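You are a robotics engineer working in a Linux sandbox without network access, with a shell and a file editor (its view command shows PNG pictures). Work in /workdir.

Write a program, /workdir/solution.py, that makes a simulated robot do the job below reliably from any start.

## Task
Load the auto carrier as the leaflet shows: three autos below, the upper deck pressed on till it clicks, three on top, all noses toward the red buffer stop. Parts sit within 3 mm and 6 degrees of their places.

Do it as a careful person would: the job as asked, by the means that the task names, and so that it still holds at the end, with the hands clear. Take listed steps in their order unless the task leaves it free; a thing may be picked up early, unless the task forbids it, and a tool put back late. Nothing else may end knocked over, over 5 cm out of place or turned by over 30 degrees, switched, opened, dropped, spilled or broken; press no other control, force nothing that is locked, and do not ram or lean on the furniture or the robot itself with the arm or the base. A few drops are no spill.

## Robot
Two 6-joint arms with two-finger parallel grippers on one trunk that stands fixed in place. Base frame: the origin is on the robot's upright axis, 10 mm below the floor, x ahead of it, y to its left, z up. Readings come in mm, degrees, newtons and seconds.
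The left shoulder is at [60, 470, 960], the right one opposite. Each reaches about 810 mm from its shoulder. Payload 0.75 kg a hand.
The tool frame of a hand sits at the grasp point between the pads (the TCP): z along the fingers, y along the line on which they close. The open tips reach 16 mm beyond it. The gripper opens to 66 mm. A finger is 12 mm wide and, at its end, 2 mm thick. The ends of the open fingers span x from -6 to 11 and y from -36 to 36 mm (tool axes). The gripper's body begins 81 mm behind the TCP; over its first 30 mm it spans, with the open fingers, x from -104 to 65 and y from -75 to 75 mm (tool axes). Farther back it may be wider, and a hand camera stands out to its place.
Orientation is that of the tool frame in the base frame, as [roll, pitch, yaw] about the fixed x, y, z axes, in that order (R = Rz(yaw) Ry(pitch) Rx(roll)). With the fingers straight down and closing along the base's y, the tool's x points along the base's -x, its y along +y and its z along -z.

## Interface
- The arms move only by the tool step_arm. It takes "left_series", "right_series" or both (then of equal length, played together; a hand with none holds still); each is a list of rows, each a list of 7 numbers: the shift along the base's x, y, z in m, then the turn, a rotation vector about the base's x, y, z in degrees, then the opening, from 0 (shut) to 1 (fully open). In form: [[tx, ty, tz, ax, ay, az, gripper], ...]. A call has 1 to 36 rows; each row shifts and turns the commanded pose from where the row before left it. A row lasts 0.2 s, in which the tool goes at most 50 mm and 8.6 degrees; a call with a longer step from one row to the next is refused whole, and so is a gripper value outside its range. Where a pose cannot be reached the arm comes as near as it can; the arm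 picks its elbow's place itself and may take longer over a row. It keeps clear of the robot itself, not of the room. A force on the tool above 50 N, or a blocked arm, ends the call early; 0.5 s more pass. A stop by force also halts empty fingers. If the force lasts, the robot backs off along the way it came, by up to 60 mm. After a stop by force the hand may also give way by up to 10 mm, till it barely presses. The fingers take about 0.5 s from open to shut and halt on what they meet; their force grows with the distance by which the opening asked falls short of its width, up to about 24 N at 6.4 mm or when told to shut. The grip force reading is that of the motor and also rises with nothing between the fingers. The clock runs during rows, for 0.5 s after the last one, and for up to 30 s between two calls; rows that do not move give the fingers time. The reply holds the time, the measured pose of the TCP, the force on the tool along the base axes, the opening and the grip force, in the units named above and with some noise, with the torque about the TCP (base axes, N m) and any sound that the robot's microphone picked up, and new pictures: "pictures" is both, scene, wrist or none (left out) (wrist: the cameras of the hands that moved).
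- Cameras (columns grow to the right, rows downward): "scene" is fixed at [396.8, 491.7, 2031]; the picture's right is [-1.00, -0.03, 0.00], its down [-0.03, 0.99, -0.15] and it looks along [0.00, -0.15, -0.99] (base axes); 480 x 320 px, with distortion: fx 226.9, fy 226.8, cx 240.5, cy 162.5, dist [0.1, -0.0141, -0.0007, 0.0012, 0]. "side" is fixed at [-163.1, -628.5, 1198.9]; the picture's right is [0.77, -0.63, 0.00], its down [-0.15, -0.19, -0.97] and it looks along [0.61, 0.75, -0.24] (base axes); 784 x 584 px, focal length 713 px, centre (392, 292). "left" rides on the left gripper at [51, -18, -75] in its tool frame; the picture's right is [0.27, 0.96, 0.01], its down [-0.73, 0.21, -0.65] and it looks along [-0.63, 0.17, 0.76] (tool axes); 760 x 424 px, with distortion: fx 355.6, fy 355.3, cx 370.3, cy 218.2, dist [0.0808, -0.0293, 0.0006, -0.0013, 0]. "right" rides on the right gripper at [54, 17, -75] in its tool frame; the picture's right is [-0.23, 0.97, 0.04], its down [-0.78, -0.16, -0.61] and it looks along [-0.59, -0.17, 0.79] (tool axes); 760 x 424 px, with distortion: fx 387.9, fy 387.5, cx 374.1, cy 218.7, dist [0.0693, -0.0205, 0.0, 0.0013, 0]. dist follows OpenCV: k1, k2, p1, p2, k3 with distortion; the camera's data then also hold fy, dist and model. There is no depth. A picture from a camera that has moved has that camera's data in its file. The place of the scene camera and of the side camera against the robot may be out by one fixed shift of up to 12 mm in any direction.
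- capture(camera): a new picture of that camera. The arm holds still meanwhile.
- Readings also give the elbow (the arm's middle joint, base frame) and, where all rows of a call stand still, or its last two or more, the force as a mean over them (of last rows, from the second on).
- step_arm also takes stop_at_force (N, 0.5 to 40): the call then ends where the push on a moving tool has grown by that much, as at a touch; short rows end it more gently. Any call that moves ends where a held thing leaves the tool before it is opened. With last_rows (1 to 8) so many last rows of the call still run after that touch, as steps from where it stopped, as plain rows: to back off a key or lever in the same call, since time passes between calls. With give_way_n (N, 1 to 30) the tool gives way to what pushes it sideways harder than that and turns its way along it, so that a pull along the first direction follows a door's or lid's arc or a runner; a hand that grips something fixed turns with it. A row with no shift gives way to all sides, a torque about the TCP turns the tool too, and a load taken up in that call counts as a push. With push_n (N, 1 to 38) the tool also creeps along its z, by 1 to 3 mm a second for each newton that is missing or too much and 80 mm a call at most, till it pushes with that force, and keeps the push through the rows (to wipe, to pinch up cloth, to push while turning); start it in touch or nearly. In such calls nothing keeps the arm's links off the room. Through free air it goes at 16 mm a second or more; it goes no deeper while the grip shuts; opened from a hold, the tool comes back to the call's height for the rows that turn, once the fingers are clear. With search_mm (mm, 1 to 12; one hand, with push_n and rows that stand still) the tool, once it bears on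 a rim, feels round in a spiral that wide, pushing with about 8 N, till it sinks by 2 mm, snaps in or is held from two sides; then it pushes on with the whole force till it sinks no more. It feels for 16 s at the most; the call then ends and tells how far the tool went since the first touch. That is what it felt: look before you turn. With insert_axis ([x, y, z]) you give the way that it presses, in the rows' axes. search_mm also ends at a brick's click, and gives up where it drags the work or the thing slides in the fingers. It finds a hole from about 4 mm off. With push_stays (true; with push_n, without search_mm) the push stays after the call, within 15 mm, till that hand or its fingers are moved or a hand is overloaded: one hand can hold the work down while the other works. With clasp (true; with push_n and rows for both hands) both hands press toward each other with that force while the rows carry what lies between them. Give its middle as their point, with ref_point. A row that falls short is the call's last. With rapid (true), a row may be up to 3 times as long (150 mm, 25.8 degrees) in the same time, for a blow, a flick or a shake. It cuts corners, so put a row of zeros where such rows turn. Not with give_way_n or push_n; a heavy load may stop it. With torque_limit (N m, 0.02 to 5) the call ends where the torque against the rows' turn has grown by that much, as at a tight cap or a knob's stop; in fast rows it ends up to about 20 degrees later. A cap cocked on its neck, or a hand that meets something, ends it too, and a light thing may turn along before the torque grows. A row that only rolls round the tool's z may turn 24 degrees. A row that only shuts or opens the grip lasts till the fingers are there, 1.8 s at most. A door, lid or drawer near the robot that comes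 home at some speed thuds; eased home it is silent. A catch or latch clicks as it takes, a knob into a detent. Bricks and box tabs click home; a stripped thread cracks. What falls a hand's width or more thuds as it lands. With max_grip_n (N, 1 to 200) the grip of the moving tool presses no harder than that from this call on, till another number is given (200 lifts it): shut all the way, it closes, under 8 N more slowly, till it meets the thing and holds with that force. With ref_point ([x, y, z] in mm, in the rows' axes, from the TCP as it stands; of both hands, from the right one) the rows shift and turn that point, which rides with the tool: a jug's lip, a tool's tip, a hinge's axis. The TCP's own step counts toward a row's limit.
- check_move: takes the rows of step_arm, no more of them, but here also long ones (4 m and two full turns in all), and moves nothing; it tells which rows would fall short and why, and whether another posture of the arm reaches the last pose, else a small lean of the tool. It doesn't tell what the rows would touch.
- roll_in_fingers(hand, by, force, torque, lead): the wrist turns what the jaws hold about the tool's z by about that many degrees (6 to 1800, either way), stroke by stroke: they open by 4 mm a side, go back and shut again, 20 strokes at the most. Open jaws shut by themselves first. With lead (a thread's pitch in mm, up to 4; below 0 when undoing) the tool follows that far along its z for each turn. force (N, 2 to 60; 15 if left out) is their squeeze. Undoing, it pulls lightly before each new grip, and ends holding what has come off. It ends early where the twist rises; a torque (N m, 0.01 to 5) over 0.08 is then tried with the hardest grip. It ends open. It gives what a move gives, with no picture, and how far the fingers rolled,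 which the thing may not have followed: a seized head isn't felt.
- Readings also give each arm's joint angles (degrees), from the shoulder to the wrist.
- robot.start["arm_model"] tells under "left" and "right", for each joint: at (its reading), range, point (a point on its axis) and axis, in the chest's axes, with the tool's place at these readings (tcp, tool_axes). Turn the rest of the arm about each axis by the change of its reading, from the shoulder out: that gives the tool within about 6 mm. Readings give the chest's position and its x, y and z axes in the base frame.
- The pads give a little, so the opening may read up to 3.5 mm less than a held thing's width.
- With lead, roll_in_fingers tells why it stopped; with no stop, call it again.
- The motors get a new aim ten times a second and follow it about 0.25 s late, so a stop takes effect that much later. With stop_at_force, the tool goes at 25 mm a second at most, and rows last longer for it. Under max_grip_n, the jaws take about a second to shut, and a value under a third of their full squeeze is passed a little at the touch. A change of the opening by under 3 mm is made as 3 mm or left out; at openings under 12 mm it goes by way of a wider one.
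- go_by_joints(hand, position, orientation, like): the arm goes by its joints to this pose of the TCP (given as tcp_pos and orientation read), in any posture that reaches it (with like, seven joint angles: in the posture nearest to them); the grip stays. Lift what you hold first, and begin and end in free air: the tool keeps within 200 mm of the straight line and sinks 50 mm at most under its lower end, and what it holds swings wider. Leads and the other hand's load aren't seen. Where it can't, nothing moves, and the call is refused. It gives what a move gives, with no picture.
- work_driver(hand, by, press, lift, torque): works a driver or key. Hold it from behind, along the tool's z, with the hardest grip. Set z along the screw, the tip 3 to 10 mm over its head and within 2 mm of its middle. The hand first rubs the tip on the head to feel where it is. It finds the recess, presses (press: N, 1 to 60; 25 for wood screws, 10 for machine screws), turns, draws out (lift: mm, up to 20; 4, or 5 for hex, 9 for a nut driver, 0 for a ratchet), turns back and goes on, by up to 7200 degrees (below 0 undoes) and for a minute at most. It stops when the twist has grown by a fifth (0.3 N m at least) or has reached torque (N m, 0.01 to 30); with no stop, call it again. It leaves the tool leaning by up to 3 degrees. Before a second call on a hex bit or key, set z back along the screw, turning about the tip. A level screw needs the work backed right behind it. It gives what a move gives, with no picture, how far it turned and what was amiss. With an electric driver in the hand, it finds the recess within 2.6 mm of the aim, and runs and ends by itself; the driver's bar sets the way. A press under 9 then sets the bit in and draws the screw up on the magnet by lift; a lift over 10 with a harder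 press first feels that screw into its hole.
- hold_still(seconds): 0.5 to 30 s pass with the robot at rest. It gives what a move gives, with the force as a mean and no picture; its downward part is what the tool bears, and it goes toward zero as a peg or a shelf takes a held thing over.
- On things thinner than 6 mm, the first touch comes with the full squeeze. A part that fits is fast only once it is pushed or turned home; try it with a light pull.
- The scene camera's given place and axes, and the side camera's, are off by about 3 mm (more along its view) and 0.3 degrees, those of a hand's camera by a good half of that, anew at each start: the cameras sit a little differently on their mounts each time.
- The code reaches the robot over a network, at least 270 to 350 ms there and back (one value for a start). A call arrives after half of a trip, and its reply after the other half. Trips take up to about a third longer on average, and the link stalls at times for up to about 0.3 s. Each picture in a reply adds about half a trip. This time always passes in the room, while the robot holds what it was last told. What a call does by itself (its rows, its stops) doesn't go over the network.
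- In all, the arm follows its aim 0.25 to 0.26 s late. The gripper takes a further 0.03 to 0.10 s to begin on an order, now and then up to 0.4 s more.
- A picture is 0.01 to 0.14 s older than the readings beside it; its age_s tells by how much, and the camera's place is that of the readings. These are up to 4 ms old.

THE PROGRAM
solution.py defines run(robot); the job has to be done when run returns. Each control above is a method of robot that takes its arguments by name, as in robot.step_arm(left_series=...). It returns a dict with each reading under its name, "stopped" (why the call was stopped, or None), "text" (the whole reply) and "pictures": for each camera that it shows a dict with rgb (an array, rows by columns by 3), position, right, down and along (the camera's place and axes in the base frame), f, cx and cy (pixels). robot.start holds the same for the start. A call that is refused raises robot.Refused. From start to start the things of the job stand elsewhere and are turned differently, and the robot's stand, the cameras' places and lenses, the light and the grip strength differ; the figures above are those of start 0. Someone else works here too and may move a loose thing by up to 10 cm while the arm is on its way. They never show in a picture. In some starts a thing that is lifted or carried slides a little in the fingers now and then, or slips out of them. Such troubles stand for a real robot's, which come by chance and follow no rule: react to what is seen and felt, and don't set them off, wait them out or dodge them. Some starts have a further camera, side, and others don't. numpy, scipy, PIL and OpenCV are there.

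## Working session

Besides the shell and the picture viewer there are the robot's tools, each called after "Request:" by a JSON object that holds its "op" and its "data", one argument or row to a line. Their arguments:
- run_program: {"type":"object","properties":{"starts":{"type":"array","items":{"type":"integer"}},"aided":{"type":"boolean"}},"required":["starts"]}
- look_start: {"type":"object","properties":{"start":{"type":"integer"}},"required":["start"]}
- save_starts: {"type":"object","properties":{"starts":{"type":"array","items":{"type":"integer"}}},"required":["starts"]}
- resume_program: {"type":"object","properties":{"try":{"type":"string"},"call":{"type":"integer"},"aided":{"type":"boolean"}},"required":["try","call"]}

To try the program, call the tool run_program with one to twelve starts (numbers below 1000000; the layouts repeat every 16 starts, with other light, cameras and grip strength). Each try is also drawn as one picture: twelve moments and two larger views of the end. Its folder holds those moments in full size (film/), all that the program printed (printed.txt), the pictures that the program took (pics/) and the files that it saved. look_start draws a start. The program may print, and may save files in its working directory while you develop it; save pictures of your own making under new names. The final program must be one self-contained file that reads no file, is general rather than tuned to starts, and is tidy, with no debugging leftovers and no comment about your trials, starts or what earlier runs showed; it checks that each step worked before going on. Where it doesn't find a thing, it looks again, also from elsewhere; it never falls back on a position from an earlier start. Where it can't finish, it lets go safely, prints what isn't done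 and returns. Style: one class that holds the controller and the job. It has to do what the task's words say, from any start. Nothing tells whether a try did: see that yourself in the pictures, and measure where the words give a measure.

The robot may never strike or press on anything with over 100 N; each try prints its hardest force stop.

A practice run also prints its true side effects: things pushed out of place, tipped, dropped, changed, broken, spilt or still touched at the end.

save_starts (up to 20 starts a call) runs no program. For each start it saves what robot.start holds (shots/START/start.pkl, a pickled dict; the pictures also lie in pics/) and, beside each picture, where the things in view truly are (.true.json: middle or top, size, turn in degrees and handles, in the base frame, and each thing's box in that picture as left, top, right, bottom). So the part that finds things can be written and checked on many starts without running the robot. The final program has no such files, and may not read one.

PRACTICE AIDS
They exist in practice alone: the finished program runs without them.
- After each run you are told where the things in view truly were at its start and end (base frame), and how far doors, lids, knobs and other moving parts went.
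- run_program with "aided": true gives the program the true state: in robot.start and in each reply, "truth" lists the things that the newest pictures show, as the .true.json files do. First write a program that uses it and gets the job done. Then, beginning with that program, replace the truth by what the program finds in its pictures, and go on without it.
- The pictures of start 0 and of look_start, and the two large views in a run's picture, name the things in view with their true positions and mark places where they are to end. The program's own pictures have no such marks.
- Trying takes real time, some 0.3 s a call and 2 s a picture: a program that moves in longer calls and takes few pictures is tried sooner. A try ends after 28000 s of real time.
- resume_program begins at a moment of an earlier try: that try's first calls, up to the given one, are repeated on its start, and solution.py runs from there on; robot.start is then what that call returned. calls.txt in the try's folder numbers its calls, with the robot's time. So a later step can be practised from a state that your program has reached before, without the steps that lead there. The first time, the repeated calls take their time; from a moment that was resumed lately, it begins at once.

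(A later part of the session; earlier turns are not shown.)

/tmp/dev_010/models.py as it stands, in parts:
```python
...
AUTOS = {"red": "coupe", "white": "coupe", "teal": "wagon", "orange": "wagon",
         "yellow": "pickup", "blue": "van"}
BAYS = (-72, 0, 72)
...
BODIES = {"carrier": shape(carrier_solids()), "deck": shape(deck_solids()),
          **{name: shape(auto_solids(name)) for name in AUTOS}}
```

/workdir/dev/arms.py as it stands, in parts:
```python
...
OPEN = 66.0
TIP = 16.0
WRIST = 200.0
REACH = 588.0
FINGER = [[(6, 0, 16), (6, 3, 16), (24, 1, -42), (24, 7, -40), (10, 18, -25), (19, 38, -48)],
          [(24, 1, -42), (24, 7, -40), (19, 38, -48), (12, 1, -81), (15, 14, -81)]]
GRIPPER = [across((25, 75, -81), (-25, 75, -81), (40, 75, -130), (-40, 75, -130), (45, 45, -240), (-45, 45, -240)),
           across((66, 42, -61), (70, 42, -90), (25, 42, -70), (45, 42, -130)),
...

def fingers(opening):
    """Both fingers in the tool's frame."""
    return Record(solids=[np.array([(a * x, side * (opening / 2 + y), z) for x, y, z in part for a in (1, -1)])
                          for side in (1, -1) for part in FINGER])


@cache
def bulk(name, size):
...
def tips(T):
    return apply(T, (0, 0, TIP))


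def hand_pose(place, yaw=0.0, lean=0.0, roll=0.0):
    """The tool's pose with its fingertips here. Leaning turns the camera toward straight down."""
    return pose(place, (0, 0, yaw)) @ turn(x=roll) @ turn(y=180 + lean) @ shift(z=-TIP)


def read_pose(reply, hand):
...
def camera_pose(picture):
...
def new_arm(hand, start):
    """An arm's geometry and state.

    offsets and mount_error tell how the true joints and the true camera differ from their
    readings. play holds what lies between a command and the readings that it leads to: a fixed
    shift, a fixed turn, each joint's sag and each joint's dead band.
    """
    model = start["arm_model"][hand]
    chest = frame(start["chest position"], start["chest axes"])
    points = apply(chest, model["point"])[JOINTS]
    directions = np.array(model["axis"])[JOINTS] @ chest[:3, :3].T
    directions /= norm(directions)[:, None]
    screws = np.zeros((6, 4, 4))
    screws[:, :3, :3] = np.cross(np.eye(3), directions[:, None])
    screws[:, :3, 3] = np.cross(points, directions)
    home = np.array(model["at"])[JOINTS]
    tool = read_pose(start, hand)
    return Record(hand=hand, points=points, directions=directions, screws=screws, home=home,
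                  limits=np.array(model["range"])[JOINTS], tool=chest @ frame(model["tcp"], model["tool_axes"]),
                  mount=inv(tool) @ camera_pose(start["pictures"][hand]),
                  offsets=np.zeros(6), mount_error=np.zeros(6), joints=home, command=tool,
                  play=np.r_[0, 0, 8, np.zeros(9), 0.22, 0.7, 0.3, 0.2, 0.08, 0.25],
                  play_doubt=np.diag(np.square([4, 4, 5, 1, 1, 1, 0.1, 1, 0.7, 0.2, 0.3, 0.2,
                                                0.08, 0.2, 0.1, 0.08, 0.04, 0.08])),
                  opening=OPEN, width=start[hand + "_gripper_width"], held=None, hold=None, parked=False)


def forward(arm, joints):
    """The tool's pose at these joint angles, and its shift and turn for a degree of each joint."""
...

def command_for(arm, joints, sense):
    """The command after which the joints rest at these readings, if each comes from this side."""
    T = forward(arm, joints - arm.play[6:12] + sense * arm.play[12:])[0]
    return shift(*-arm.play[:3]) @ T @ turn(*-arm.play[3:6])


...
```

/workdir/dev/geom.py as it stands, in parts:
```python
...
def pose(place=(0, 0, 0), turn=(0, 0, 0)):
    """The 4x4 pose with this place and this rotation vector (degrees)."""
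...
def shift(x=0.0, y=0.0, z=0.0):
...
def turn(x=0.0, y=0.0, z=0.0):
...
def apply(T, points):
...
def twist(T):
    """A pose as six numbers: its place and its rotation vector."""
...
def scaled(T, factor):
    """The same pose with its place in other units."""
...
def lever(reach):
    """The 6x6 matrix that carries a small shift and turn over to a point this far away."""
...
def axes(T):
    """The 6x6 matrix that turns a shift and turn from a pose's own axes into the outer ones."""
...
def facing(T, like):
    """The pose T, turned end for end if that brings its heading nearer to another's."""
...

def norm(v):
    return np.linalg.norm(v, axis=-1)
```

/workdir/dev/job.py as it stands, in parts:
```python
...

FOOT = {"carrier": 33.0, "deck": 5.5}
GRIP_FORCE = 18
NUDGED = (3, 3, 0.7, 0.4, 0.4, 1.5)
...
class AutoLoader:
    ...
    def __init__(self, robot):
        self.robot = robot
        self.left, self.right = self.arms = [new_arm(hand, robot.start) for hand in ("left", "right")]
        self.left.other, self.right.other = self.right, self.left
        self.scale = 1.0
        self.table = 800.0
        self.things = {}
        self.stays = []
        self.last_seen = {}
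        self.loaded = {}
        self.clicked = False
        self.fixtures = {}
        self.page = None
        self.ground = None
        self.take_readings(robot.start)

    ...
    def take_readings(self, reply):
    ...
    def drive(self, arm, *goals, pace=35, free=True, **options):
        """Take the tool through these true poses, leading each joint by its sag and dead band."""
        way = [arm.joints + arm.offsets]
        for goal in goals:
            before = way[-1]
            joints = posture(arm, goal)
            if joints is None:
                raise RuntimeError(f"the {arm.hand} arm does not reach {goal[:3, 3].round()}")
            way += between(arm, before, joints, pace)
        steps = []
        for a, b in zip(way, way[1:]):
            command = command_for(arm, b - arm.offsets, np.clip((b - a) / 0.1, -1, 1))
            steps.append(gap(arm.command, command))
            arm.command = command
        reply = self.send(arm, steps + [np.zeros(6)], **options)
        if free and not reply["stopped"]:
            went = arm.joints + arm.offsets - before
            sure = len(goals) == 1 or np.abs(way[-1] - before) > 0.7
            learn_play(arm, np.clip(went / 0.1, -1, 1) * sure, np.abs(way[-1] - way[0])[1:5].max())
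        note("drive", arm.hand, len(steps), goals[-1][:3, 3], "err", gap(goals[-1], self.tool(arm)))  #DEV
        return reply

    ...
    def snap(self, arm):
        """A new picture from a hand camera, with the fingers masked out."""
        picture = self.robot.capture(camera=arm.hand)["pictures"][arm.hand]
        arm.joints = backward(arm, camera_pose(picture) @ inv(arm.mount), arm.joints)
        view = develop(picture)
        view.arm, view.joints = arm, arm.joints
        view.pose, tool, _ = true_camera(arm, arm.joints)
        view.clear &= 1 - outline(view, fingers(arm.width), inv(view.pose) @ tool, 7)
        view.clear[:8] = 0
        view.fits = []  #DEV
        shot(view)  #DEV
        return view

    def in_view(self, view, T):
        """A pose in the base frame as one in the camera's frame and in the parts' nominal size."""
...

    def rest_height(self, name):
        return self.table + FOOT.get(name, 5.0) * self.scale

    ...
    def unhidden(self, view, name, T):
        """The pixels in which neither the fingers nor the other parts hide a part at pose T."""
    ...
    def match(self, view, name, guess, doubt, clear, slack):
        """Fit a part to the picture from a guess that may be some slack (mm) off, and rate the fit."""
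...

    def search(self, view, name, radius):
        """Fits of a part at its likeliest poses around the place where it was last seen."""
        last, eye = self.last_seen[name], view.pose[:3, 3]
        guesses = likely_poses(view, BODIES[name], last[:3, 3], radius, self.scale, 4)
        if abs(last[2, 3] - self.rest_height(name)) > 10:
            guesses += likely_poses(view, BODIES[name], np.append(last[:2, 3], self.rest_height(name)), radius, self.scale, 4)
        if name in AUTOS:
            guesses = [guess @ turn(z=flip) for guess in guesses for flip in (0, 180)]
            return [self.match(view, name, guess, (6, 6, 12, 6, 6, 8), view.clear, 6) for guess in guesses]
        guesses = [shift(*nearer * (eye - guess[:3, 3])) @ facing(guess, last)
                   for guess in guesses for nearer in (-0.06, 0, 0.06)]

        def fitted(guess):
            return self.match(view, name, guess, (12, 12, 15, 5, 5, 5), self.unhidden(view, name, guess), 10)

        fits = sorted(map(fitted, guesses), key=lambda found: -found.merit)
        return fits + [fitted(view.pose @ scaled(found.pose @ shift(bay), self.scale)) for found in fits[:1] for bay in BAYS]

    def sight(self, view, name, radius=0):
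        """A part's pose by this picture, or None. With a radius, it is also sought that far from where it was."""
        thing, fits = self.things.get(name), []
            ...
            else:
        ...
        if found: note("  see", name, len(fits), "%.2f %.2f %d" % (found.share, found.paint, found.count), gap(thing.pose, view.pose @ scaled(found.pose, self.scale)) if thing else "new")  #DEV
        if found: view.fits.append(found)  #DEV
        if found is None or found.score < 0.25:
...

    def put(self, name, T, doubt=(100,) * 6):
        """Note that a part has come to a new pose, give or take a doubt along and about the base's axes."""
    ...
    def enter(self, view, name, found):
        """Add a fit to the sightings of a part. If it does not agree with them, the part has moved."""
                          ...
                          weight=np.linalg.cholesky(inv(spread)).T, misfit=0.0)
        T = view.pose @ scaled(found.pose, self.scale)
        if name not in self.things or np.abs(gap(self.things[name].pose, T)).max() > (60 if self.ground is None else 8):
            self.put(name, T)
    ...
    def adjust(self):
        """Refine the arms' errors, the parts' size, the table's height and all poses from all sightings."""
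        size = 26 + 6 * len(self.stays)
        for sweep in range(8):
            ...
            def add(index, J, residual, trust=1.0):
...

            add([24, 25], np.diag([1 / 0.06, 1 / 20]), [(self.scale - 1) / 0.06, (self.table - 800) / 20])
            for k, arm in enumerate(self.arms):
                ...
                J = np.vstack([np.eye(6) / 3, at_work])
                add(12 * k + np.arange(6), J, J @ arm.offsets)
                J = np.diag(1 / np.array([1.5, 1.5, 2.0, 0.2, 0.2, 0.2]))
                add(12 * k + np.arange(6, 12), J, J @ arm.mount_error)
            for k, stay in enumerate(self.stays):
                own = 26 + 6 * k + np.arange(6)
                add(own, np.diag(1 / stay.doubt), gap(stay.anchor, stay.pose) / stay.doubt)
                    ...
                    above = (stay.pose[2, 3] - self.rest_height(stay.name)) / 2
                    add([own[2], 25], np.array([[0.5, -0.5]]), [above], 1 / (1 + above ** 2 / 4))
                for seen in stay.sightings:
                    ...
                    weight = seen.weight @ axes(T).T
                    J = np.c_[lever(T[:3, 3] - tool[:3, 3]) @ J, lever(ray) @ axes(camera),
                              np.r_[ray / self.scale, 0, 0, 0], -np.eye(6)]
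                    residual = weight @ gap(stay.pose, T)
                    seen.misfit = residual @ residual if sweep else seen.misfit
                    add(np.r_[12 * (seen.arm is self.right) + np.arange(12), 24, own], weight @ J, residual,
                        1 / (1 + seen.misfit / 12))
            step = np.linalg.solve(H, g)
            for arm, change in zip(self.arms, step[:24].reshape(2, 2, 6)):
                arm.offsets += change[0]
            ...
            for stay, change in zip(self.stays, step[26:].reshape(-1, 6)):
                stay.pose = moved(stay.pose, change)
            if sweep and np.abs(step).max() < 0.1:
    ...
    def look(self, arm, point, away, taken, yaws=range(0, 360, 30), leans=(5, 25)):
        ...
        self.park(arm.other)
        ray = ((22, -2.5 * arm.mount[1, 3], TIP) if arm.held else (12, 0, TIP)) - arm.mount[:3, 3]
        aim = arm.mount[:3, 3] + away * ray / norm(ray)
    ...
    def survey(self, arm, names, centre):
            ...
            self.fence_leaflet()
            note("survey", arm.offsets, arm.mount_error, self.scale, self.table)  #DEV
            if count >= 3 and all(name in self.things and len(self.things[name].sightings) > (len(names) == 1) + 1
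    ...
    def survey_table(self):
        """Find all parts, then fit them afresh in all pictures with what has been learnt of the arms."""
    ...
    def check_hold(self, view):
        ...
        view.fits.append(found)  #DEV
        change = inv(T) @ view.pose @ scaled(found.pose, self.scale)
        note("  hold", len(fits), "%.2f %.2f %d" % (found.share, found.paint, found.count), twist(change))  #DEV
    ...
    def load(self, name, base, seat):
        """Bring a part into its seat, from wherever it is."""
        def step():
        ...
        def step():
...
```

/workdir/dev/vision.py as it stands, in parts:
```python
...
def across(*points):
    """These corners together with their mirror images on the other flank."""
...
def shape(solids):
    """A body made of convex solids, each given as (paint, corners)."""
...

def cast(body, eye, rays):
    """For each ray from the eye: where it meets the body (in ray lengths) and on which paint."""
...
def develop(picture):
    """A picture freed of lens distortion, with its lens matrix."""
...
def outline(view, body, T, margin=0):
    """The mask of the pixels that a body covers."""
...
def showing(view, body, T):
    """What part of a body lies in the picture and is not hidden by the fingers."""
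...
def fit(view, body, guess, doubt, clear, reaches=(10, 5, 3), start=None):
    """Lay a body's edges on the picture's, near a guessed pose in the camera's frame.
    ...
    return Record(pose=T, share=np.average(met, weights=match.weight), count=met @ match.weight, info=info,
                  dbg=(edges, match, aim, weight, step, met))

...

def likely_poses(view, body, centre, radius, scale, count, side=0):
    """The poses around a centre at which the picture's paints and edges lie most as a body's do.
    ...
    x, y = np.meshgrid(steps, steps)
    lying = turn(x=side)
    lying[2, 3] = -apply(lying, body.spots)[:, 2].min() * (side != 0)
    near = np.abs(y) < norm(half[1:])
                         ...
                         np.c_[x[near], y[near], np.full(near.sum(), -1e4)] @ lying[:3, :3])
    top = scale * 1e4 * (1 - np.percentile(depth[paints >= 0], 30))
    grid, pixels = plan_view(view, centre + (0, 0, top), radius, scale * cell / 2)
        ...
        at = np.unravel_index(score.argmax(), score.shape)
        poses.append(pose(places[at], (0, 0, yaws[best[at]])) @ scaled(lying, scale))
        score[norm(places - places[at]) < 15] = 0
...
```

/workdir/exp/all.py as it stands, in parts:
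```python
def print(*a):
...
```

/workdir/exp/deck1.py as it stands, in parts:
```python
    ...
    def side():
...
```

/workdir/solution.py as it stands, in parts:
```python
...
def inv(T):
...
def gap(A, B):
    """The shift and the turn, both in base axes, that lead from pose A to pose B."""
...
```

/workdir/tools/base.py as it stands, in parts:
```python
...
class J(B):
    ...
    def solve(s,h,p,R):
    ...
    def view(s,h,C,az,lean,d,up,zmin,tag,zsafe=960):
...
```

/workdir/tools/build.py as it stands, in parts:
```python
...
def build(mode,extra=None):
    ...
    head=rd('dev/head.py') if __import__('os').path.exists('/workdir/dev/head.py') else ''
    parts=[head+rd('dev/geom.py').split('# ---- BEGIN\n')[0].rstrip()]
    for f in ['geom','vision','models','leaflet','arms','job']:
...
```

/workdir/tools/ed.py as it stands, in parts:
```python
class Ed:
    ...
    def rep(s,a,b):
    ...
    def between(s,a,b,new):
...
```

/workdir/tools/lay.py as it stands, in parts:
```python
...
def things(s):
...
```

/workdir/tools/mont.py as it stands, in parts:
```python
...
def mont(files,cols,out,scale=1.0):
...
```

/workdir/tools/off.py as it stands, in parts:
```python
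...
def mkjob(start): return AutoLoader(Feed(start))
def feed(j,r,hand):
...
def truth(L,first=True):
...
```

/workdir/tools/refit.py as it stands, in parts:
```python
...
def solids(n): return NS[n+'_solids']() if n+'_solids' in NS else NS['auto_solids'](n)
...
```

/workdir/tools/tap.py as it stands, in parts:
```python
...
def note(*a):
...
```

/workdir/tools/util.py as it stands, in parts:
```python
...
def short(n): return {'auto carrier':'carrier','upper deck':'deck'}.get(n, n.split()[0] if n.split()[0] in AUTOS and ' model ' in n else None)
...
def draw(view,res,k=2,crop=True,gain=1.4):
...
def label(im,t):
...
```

```bash
cd /workdir && export OMP_NUM_THREADS=1 OPENBLAS_NUM_THREADS=1 && cp -r dev dev_016 && cat tools/ed.py && python3 - <<'E'
import sys; sys.path.insert(0,'tools')
from ed import Ed
with Ed('dev/arms.py') as e:
    e.rep('TIP = 16.0\n','TIP = np.array([3.0, 0.0, 16.1])\n')
    e.rep('''FINGER = [[(6, 0, 16), (6, 3, 16), (24, 1, -42), (24, 7, -40), (10, 18, -25), (19, 38, -48)],
          [(24, 1, -42), (24, 7, -40), (19, 38, -48), (12, 1, -81), (15, 14, -81)]]
''','''FINGER = [[(8.0, 0.0, 16.1), (-2.0, 0.0, 16.1), (8.0, 1.8, 16.1), (-2.0, 1.8, 16.1)],
          [(14.9, 2.4, -8.9), (-10.6, 2.4, -8.9), (13.0, 12.9, -8.9), (-8.8, 12.9, -8.9)],
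          [(24, 5, -42), (-22, 5, -42), (19, 36, -46), (-19, 36, -46)],
          [(15, 1, -81), (-15, 1, -81), (19, 42, -81), (-19, 42, -81)]]
''')
    e.between('def fingers(opening):','@cache','''def fingers(opening):
    """Both fingers in the tool's frame, piece by piece from the tips on."""
    return Record(solids=[np.array([(x, side * (opening / 2 + y), z) for x, y, z in near + far])
                          for near, far in zip(FINGER, FINGER[1:]) for side in (1, -1)])


''')
    e.rep('return apply(T, (0, 0, TIP))','return apply(T, TIP)')
    e.rep('def hand_pose(place, yaw=0.0, lean=0.0, roll=0.0):','def hand_pose(place, yaw=0.0, lean=0.0):')
    e.rep(' @ turn(x=roll) @ turn(y=180 + lean) @ shift(z=-TIP)',' @ turn(y=180 + lean) @ shift(*-TIP)')
E
cat > /tmp/t.py <<'E'
import sys; sys.path.insert(0,'/workdir/tools')
from off import *
M=pickle.load(open('tools/mounts.pkl','rb'));ims=[]
for paint in ('tyre','glass'):
  E=[]
  for s in range(32):
    st=pickle.load(open(f'shots/{s}/start.pkl','rb'))
    for h in('left','right'):
        v=develop(st['pictures'][h]);a=new_arm(h,st)
        body=shape([(paint,c) for c in fingers(a.width).solids[:2]])
        f=fit(v,body,inv(a.mount),(2,2,2.5,.15,.15,.15),v.clear,(26,14,6,3,3));m=twist(inv(a.mount)@inv(f.pose))
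        E.append(np.r_[m-M[s,h],f.share,f.count])
        if s<2 and paint=='tyre':
            im=np.clip(v.rgb[...,::-1]*1.5,0,255).astype(np.uint8).copy()
            cv2.drawContours(im,cv2.findContours(outline(v,fingers(a.width),f.pose),0,1)[0],-1,(0,255,0));ims.append(im)
  E=np.array(E);print(paint,E.mean(0),E.std(0),np.abs(E).max(0),E[:,6].min())
mont(ims,2,'view/a.png',.8)
print(sorted(t['tilt'] for f in glob.glob('shots/*/pics/*scene.true.json')+glob.glob('shots/*/*scene.true.json') for t in json.load(open(f)) if isinstance(t,dict) and short(t['name']) and 'tilt' in t)[-8:])
L=pickle.load(open('runs/016_start32/log.pkl','rb'));print({k:(v if k not in('pictures','truth') else 0) for k,v in L[3].items()})
E
rm -f view/a.png; python3 /tmp/t.py
```

```text
class Ed:
    def __init__(s,p): s.p='/workdir/'+p;s.s=open(s.p).read()
    def __enter__(s): return s
    def __exit__(s,t,*a):
        if t is None: open(s.p,'w').write(s.s)
    def rep(s,a,b):
        assert s.s.count(a)==1,(s.s.count(a),a)
        s.s=s.s.replace(a,b)
    def between(s,a,b,new):
        assert s.s.count(a)==1,(s.s.count(a),a)
        i=s.s.index(a);k=s.s.index(b,i) if b else len(s.s);s.s=s.s[:i]+new+s.s[k:]
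tyre [-0.    0.02 -0.16 -0.03 -0.   -0.    0.65 88.75] [0.07 0.06 0.11 0.03 0.04 0.03 0.02 6.21] [ 0.21  0.2   0.4   0.09  0.12  0.09  0.68 97.71] 0.5896870760354601
glass [ 0.02  0.08 -0.32 -0.02 -0.   -0.    0.58 79.76] [ 0.22  0.42  1.17  0.04  0.04  0.05  0.07 10.84] [ 1.67  3.38  9.56  0.1   0.13  0.32  0.68 97.52] 0.19881691342834107
[]
{'stopped': None, 'text': 'taken', 'taken': '', 'truth': 0, 'pictures': 0, 'call': ('capture', {'camera': 'left'})}
```

View /workdir/view/a.png

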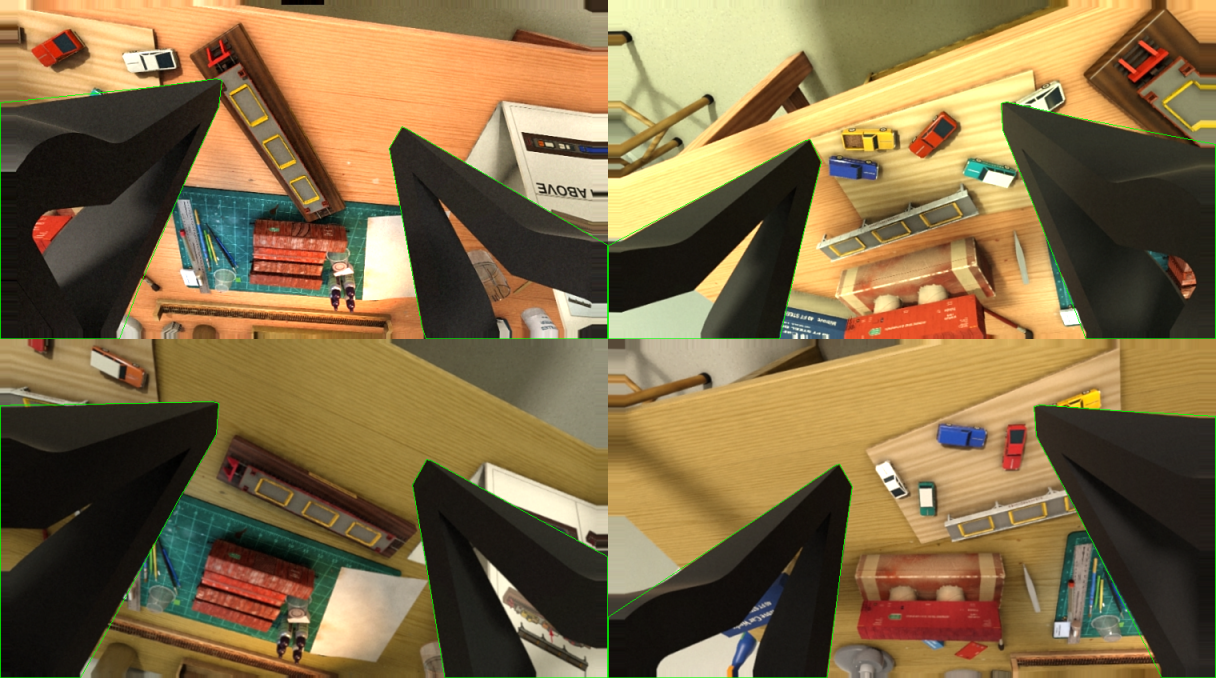

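```bash
cd /workdir && export OMP_NUM_THREADS=1 OPENBLAS_NUM_THREADS=1 && python3 - <<'E'
import sys; sys.path.insert(0,'tools')
from ed import Ed
with Ed('dev/arms.py') as e:
    e.rep('''[(15, 1, -81), (-15, 1, -81), (19, 42, -81), (-19, 42, -81)]]''','''[(15, 1, -100), (-15, 1, -100), (19, 44, -100), (-19, 44, -100)]]''')
    e.rep('''GRIPPER = [across((25, 75, -81), (-25, 75, -81), (40, 75, -130), (-40, 75, -130), (45, 45, -240), (-45, 45, -240)),''',
          '''GRIPPER = [across((25, 60, -81), (-25, 60, -81), (40, 70, -130), (-40, 70, -130), (45, 45, -240), (-45, 45, -240)),''')
    e.between('                  offsets=np.zeros(6), mount_error','                  opening=OPEN','''                  offsets=np.zeros(6), mount_errors=[], true_mount=None, joints=home, command=tool,
                  play=np.array([0, 0, 8, 0, 0, 0, 0, 1.1, 0.2, 0, 0.2, 0, 0.3, 0.7, 0.4, 0.15, 0.06, 0.38]),
                  play_doubt=np.diag(np.square([2, 2, 5, 1, 1, 1, 0.1, 0.15, 0.7, 0.2, 0.3, 0.2,
                                                0.06, 0.14, 0.08, 0.03, 0.01, 0.08])),
''')
    e.rep('offsets and mount_error tell how','offsets and mount_errors tell how')
    e.between('def command_for(arm',None,'''def loading(arm, joints):
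    """How much of its usual sag and dead band each joint has: the shoulder's grow as the arm reaches out."""
    wrist = apply(forward(arm, joints)[0], (0, 0, -WRIST)) - arm.points[1]
    return np.array([1, 0.2 + norm(wrist[:2]) / 500, 1, 1, 1, 1])


def command_for(arm, joints, sense):
    """The command after which the joints rest at these readings, if each comes from this side."""
    T = forward(arm, joints + loading(arm, joints) * (sense * arm.play[12:] - arm.play[6:12]))[0]
    return shift(*-arm.play[:3]) @ T @ turn(*-arm.play[3:6])


def learn_play(arm, went, travel):
    """A Kalman step on an arm's play, from where the last command has left the joints."""
    T, J = forward(arm, arm.joints)
    back, load = inv(J), loading(arm, arm.joints)
    band = load * arm.play[12:]
    lag = back @ gap(command_for(arm, arm.joints, 0), arm.command)
    strain, moving = np.clip(lag / band, -1, 1), np.minimum(3 * np.abs(went), 1)
    sense = moving * np.sign(went) + 0.9 * (1 - moving) * strain
    stuck = 1 - np.maximum(moving, 0.8 * strain ** 2)
    surprise = sense * band - lag
    H = np.hstack([back[:, :3], back[:, 3:] @ T[:3, :3], np.diag(load), -np.diag(sense * load)])
    noise = np.diag(np.square([0.11, 0.3, 0.14, 0.14, 0.27, 0.1]) + 1.3 * stuck * band ** 2)
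    noise += back * np.repeat([2.5, 0.2], 3) @ back.T
    drift = np.square([0.02, 0.075, 0.04, 0.075, 0.055, 0.05]) * min(travel / 30 + 0.02, 2)
    P = arm.play_doubt + np.diag(np.r_[np.repeat([0.45, 0.001], 3), drift, np.zeros(6)])
    if surprise @ np.linalg.solve(H @ P @ H.T + noise, surprise) > 20:
        P[:6, :6] += np.diag(np.square([10, 10, 10, 2, 2, 2]))
    gain = P @ H.T @ inv(H @ P @ H.T + noise)
    arm.play = arm.play + gain @ surprise
    arm.play[12:] = np.maximum(arm.play[12:], 0.03)
    arm.play_doubt = P - gain @ H @ P


def learn_mount(arm, view):
    """Find how the camera truly sits on its hand, from where a picture shows the open fingertips."""
    ends = shape([("tyre", corners) for corners in fingers(arm.width).solids[:2]])
    found = fit(view, ends, inv(arm.mount), (2, 2, 2.5, 0.15, 0.15, 0.15), view.clear, (26, 14, 6, 3, 3))
    arm.mount_errors.append(twist(inv(found.pose @ arm.mount)))
    error = np.median(arm.mount_errors, 0)
    arm.true_mount = arm.mount @ pose(error[:3], error[3:])


def true_camera(arm, joints):
    """The hand camera's true pose at these joint readings, with the tool's pose and Jacobian."""
    tool, J = forward(arm, joints + arm.offsets)
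    return tool @ arm.true_mount, tool, J
''')
with Ed('dev/job.py') as e:
    e.rep('''            went = arm.joints + arm.offsets - before
            sure = len(goals) == 1 or np.abs(way[-1] - before) > 0.7
            learn_play(arm, np.clip(went / 0.1, -1, 1) * sure, np.abs(way[-1] - way[0])[1:5].max())
''','''            went = way[-1] - way[-2] if len(steps) > 3 else arm.joints + arm.offsets - way[0]
            learn_play(arm, went, np.abs(way[-1] - way[0])[1:5].max())
''')
    e.rep('''            before = way[-1]
''','')
    e.rep('between(arm, before, joints, pace)','between(arm, way[-1], joints, pace)')
    e.rep('''        view.arm, view.joints = arm, arm.joints
''','''        if arm.width > OPEN - 2 and len(arm.mount_errors) < 7:
            learn_mount(arm, view)
        view.arm, view.joints = arm, arm.joints
''')
    e.rep('inv(view.pose) @ tool, 7)','inv(view.pose) @ tool, 4)')
    e.rep('size = 26 + 6 * len(self.stays)','size = 14 + 6 * len(self.stays)')
    e.rep('add([24, 25], ','add([12, 13], ')
    e.rep('''                add(12 * k + np.arange(6), J, J @ arm.offsets)
                J = np.diag(1 / np.array([1.5, 1.5, 2.0, 0.2, 0.2, 0.2]))
                add(12 * k + np.arange(6, 12), J, J @ arm.mount_error)
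''','''                add(6 * k + np.arange(6), J, J @ arm.offsets)
''')
    e.rep('own = 26 + 6 * k','own = 14 + 6 * k')
    e.rep('add([own[2], 25]','add([own[2], 13]')
    e.rep('''                    J = np.c_[lever(T[:3, 3] - tool[:3, 3]) @ J, lever(ray) @ axes(camera),
                              np.r_[ray / self.scale, 0, 0, 0], -np.eye(6)]''','''                    J = np.c_[lever(T[:3, 3] - tool[:3, 3]) @ J, np.r_[ray / self.scale, 0, 0, 0], -np.eye(6)]''')
    e.rep('np.r_[12 * (seen.arm is self.right) + np.arange(12), 24, own]','np.r_[6 * (seen.arm is self.right) + np.arange(6), 12, own]')
    e.between('            for arm, change in zip(self.arms, step[:24]','                stay.pose = moved','''            self.left.offsets += step[:6]
            self.right.offsets += step[6:12]
            self.scale += step[12]
            self.table += step[13]
            for stay, change in zip(self.stays, step[14:].reshape(-1, 6)):
''')
    e.rep('''        ray = ((22, -2.5 * arm.mount[1, 3], TIP) if arm.held else (12, 0, TIP)) - arm.mount[:3, 3]''',
          '''        ray = TIP + ((19, -2.5 * arm.mount[1, 3], 0) if arm.held else (9, 0, 0)) - arm.mount[:3, 3]''')
    e.rep('arm.offsets, arm.mount_error, self.scale','arm.offsets, np.median(arm.mount_errors, 0)[:3], self.scale')
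    e.rep('FOOT = {"carrier": 33.0, "deck": 5.5}\n','')
    e.rep('FOOT.get(name, 5.0)','(35.0 if name == "carrier" else 5.5)')
with Ed('dev/arms.py') as e:
    e.rep('''    tool = read_pose(start, hand)
''','''    tool = read_pose(start, hand)
    mount = inv(tool) @ camera_pose(start["pictures"][hand])
''')
    e.rep('''                  mount=inv(tool) @ camera_pose(start["pictures"][hand]),
                  offsets=np.zeros(6), mount_errors=[], true_mount=None, joints''','''                  mount=mount, true_mount=mount, mount_errors=[], offsets=np.zeros(6), joints''')
E
cat > tools/sv.py <<'E'
# surveyed(run): the current code's survey, fed with an earlier try's pictures
import sys; sys.path.insert(0,'/workdir/tools')
from off import *
def view_at(j,L,i):
    h=list(L[i]['pictures'])[0]
    j.take_readings(next(r for r in L[i::-1] if 'left_tcp_pos' in r));return feed(j,L[i],h)
def surveyed(run):
    L=load('runs/'+run);j=mkjob(L[0]);txt=open(f'runs/{run}/notes.txt').read().splitlines()
    calls={h:[int(l.split()[0]) for l in txt if ' survey ' in l and h in L[int(l.split()[0])]['pictures']] for h in('left','right')}
    class Out(Exception): pass
    def survey(arm,names,centre,orig=j.survey):
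        got=[]
        def look(arm,point,away,taken):
            if not calls[arm.hand]: raise Out
            taken.append(view_at(j,L,calls[arm.hand].pop(0)));got.append(taken[-1]);return taken[-1]
        j.look=look
        try: return orig(arm,names,centre)
        except Out: return got
    j.survey=survey;j.fence_leaflet=lambda:None;j.survey_table()
    del j.survey,j.look,j.fence_leaflet
    return j,L
def cached(run):
    f=f'/tmp/sv_{run}.pkl'
    if not os.path.exists(f):
        j,L=surveyed(run);pickle.dump({k:v for k,v in j.__dict__.items() if k!='robot'},open(f,'wb'));return j,L
    L=load('runs/'+run);j=mkjob(L[0]);j.__dict__.update(pickle.load(open(f,'rb')));return j,L
def one(run):
    j,L=cached(run);t=truth(L[:30]);s=t['carrier']['size'][0]/300
    E=np.array([np.r_[th.pose[:2,3]-t[n]['centre'][:2],th.pose[2,3]-t[n]['centre'][2]-s*{'carrier':15.2,'deck':-13.1}.get(n,-8.2)] for n,th in j.things.items()])
    mis=[x.misfit for st in j.stays for x in st.sightings]
    return f"{run} scale {j.scale-s:.3f} table {j.table-t['board of autos']['foot_top_z'][0]:.1f} carrier {E[0]} others {E[1:].mean(0)} {E[1:].std(0)} misfit {np.percentile(mis,(50,90))} off {j.left.offsets}"
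if __name__=='__main__':
    from multiprocessing import Pool
    os.system('rm -f /tmp/sv_*')
    for x in Pool(2).map(one,sys.argv[1:],1): print(x)
E
python3 tools/sv.py 016_start{32,34,35,36,39,42} | sed 's/  */ /g'; ls shots/0 shots/0/*; grep -ho '"tilt": [0-9]*' /dev/null; python3 - <<'E'
import json,glob
T={}
for f in glob.glob('/workdir/shots/*/**/*.true.json',recursive=True):
    d=json.load(open(f)); d=d if isinstance(d,list) else d.get('things',d)
    for t in d:
        if any(k in t['name'] for k in('model coupe','model wagon','model van','model pickup','upper deck','auto carrier')) and 'tilt' in t: T[f.split('/')[3],t['name']]=t['tilt']
print(len(T),sorted(T.values())[-12:])
E
```

```text
016_start32 scale -0.002 table 0.6 carrier [-3.2 -2.71 0.39] others [-2.17 0.08 1.29] [0.67 0.65 1.26] misfit [0.78 2.9 ] off [-1.39 0.31 -0.59 4.08 1.37 1.51]
016_start34 scale 0.002 table -2.0 carrier [ 3.51 -0.12 -0.61] others [ 4.43 0. -2.07] [0.58 0.42 1.17] misfit [1.04 4.67] off [ 1. -0.2 0.67 -2.19 -2.31 0.06]
016_start35 scale -0.004 table -2.0 carrier [-3.62 4.86 -2.1 ] others [-0.92 4.97 -2.39] [0.73 0.68 1.07] misfit [1.06 3.76] off [-0.88 0.31 0.5 0.44 0.75 -0.35]
016_start36 scale -0.003 table -1.4 carrier [-4.33 -2.56 -1.8 ] others [-2.14 -0.82 -2.67] [0.5 0.5 0.96] misfit [0.88 2.23] off [ 0.15 0.8 -0.22 -0.05 0.79 -0.59]
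016_start39 scale -0.008 table -0.5 carrier [-7.1 -4.5 0.5] others [-8.93 -2.63 -1.03] [0.5 0.49 0.96] misfit [1.21 3.63] off [ 0.75 0.06 0.26 0.03 -0.04 -4.54]
016_start42 scale -0.004 table -3.4 carrier [-5.18 -0.03 -4.48] others [-3.26 -1.4 -3.93] [0.6 0.55 1.42] misfit [0.85 3.54] off [ 0.26 1.11 -0.53 -0.74 1.68 -0.48]
shots/0/start.pkl

shots/0:
pics
start.pkl

shots/0/pics:
000_left.json
000_left.png
000_left.true.json
000_right.json
000_right.png
000_right.true.json
000_scene.json
000_scene.png
000_scene.true.json
000_side.json
000_side.png
000_side.true.json
257 [6, 6, 6, 6, 8, 8, 9, 9, 11, 11, 12, 12]
```

```bash
cd /workdir && export OMP_NUM_THREADS=1 OPENBLAS_NUM_THREADS=1 && python3 - <<'E'
import sys; sys.path.insert(0,'tools')
from ed import Ed
with Ed('dev/geom.py') as e:
    e.rep('''def norm(v):''','''def side_of(T):
    """The quarter turn by which a pose is most nearly rolled over about its length."""
    return 90 * round(np.degrees(np.arctan2(T[2, 1], T[2, 2])) / 90)


def norm(v):''')
with Ed('dev/vision.py') as e:
    e.rep('''def cast(body, eye, rays):''','''def lying(body, side):
    """A body's pose, rolled over by the angle side, in a level frame on the ground under its middle."""
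    _, y, z = apply(turn(x=side), body.spots).T
    return shift(0, -(y.min() + y.max()) / 2, -z.min() if side else 0) @ turn(x=side)


def cast(body, eye, rays):''')
    e.between('    lying = turn(x=side)\n','    top = scale * 1e4','''    rest = lying(body, side)
    near = np.abs(y) < norm(half[1:])
    depth, paints = cast(body, apply(inv(rest), (0, 0, 1e4)),
                         np.c_[x[near], y[near], np.full(near.sum(), -1e4)] @ rest[:3, :3])
''')
    e.rep('scaled(lying, scale)','scaled(rest, scale)')
    e.rep('scale, count, side=0)','scale, count, side)')
    e.rep('''                  dbg=(edges, match, aim, weight, step, met))''','''                  dbg=(edges, match, aim, weight, step, met),  #DEV
                  )''')
with Ed('dev/job.py') as e:
    e.between('    def search(self, view','    def put(self','''    def search(self, view, name, radius, side):
        """Fits of a part, lying on this side, at its likeliest poses around the place where it was last seen."""
        last, eye = self.last_seen[name], view.pose[:3, 3]
        heights = [last[2, 3]] + [self.rest_height(name)] * bool(abs(last[2, 3] - self.rest_height(name)) > 10)
        guesses = [guess for z in heights for guess in likely_poses(
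            view, BODIES[name], np.append(last[:2, 3], z), radius, self.scale, 3 if side else 4, side)]
        if name in AUTOS:
            guesses = [guess @ turn(z=flip) for guess in guesses for flip in (0, 180)]
            return [self.match(view, name, guess, (6, 6, 12, 6, 6, 8), view.clear, 6) for guess in guesses]
        guesses = [shift(*nearer * (eye - guess[:3, 3])) @ facing(guess, last)
                   for guess in guesses for nearer in (-0.06, 0, 0.06)]

        def fitted(guess):
            return self.match(view, name, guess, (12, 12, 15, 5, 5, 5), self.unhidden(view, name, guess), 10)

        fits = sorted(map(fitted, guesses), key=lambda found: -found.merit)
        return fits + [fitted(self.in_base(view, found.pose @ shift(bay))) for found in fits[:1] for bay in BAYS]

    def sight(self, view, name, radius=0):
        """A part's pose by this picture, or None. With a radius, it is also sought that far from where it was."""
        thing, fits = self.things.get(name), []
        if thing and showing(view, BODIES[name], self.in_view(view, thing.pose)) > (0.4 if name in AUTOS else 0.15):
            if self.ground is None:
                doubt, slack = (12, 12, 12, 4, 4, 4), 10
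            else:
                doubt, slack = ((3, 3, 2, 4, 4, 4) if name in AUTOS else (2, 2, 2, 1, 1, 1.5)), 4
            mix_ups = [turn(z=180)] if name in AUTOS else [shift(bay * self.scale) for bay in BAYS if bay]
            guesses = [thing.pose] + [thing.pose @ mix_up for mix_up in mix_ups if radius]
            fits = [self.match(view, name, T, doubt, self.unhidden(view, name, T), slack) for T in guesses]
            fits[0].merit *= 1.1
        if radius and not (fits and fits[0].score > 0.42):
            for side in (0, 90, 180) if self.mishaps and name != "carrier" else (0,):
                fits += [found for found in self.search(view, name, radius, side) if found.shown > 0.55]
        found = max(fits, key=lambda found: found.merit, default=None)
        self.fits = fits  #DEV
        if found: note("  see", name, len(fits), "%.2f %.2f %d" % (found.share, found.paint, found.count), gap(thing.pose, self.in_base(view, found.pose)) if thing else twist(self.in_base(view, found.pose))[:3].round(), side_of(self.in_base(view, found.pose)) or "")  #DEV
        if found: view.fits.append((name, found.pose))  #DEV
        if found is None or found.score < 0.25:
            return None
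        self.enter(view, name, found)
        return self.in_base(view, found.pose)

''')
    e.rep('''    def rest_height(self''','''    def in_base(self, view, T):
        return view.pose @ scaled(T, self.scale)

    def rest_height(self''')
    e.rep('''        T = view.pose @ scaled(found.pose, self.scale)
''','''        T = self.in_base(view, found.pose)
''')
    e.rep('view.fits.append(found)  #DEV','view.fits.append((arm.held, found.pose))  #DEV')
    e.rep('inv(T) @ view.pose @ scaled(found.pose, self.scale)','inv(T) @ self.in_base(view, found.pose)')
    e.rep('''        self.clicked = False
        self.fixtures''','''        self.clicked = False
        self.mishaps = 0
        self.fixtures''')
E
cat > tools/t1.py <<'E'
import sys; sys.path.insert(0,'/workdir/tools')
from sv import *
def one(a):
    run,name,calls=a
    j,L=cached(run);j.mishaps=1;out=[];ims=[]
    for i in [i for i in calls if L[i]['pictures']]:
        t=truth(L[:i+1],False)[name];j.things.pop(name,None);j.last_seen[name]=shift(*t['centre'][:2],j.table+40)@shift(20,40)
        v=view_at(j,L,i);t0=time.time();T=j.sight(v,name,220);best={}
        for f in sorted(j.fits,key=lambda f:f.merit):
            U=j.in_base(v,f.pose);best[abs(side_of(U)) if norm(U[:2,3]-t['centre'][:2])<25 else 'x']=f
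        out.append(f"{run[-2:]} {i} true {t['tilt']} {time.time()-t0:.1f}s "+' '.join(f'{k}: {f.share:.2f}*{f.paint:.2f} m{f.merit:.1f}' for k,f in sorted(best.items(),key=lambda x:-x[1].merit)))
        if j.fits: ims.append(label(cv2.resize(draw(v,max(j.fits,key=lambda f:f.merit),3),(260,240)),i))
    return out,ims
from multiprocessing import Pool
R=Pool(2).map(one,[('016_start32','red',range(37,53)),('016_start39','blue',range(284,300)),('016_start42','white',range(316,330))],1)
for o,_ in R: print('\n'.join(o))
mont([i for _,x in R for i in x[:6]],6,'view/a.png')
E
rm -f view/a.png; python3 tools/t1.py
```

```text
32 38 true 180 4.7s 180: 0.86*0.90 m6.1 0: 0.24*0.56 m1.4 90: 0.37*0.43 m1.3 x: 0.40*0.25 m0.9
32 40 true 180 4.4s 180: 0.81*0.69 m4.8 0: 0.24*0.45 m1.0 90: 0.28*0.33 m0.8 x: 0.27*0.20 m0.6
32 42 true 180 4.5s 180: 0.68*0.68 m3.9 x: 0.22*0.46 m1.0 0: 0.32*0.27 m0.9 90: 0.26*0.31 m0.7
32 45 true 180 3.8s 
32 47 true 180 4.6s 180: 0.68*0.87 m2.9 90: 0.39*0.42 m1.2 0: 0.35*0.49 m1.1 x: 0.31*0.43 m1.0
32 50 true 180 4.1s 
32 52 true 180 4.9s 180: 0.87*0.88 m6.2 0: 0.35*0.49 m1.7 x: 0.46*0.32 m1.4 90: 0.36*0.44 m1.3
39 285 true 180 4.8s 180: 0.81*0.79 m4.9 x: 0.52*0.62 m2.4 0: 0.49*0.61 m2.2 90: 0.31*0.52 m1.2
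39 287 true 180 4.1s 180: 0.84*0.67 m4.0 0: 0.30*0.54 m1.3 x: 0.31*0.42 m1.0
39 289 true 180 4.4s 180: 0.85*0.78 m5.0 0: 0.38*0.64 m2.0 90: 0.34*0.54 m1.4 x: 0.34*0.29 m0.7
39 291 true 180 4.3s 180: 0.66*0.67 m3.3 0: 0.62*0.63 m3.1 x: 0.28*0.41 m0.8 90: 0.21*0.35 m0.2
39 293 true 180 4.4s 180: 0.86*0.53 m4.7 0: 0.34*0.36 m1.2 x: 0.28*0.06 m0.1
39 295 true 180 4.6s 180: 0.81*0.67 m4.0 0: 0.53*0.61 m2.6 x: 0.28*0.38 m0.8 90: 0.13*0.34 m0.1
39 297 true 180 4.8s 180: 0.77*0.82 m5.1 0: 0.41*0.60 m1.9 x: 0.40*0.52 m1.7 90: 0.24*0.40 m0.6
39 299 true 180 4.8s 180: 0.75*0.74 m4.7 0: 0.40*0.53 m1.8 x: 0.27*0.38 m0.7 90: 0.23*0.29 m0.4
42 318 true 90 4.9s 90: 0.69*0.71 m6.0 x: 0.39*0.49 m1.7
42 320 true 90 4.6s 90: 0.74*0.68 m6.2 x: 0.51*0.32 m2.3
42 322 true 90 4.9s 90: 0.65*0.61 m4.5 x: 0.43*0.25 m1.2
42 324 true 90 4.0s x: 0.06*0.63 m0.0
42 326 true 90 4.9s 90: 0.66*0.72 m5.6 x: 0.37*0.64 m2.0
42 329 true 90 4.3s x: 0.49*0.36 m2.0
```

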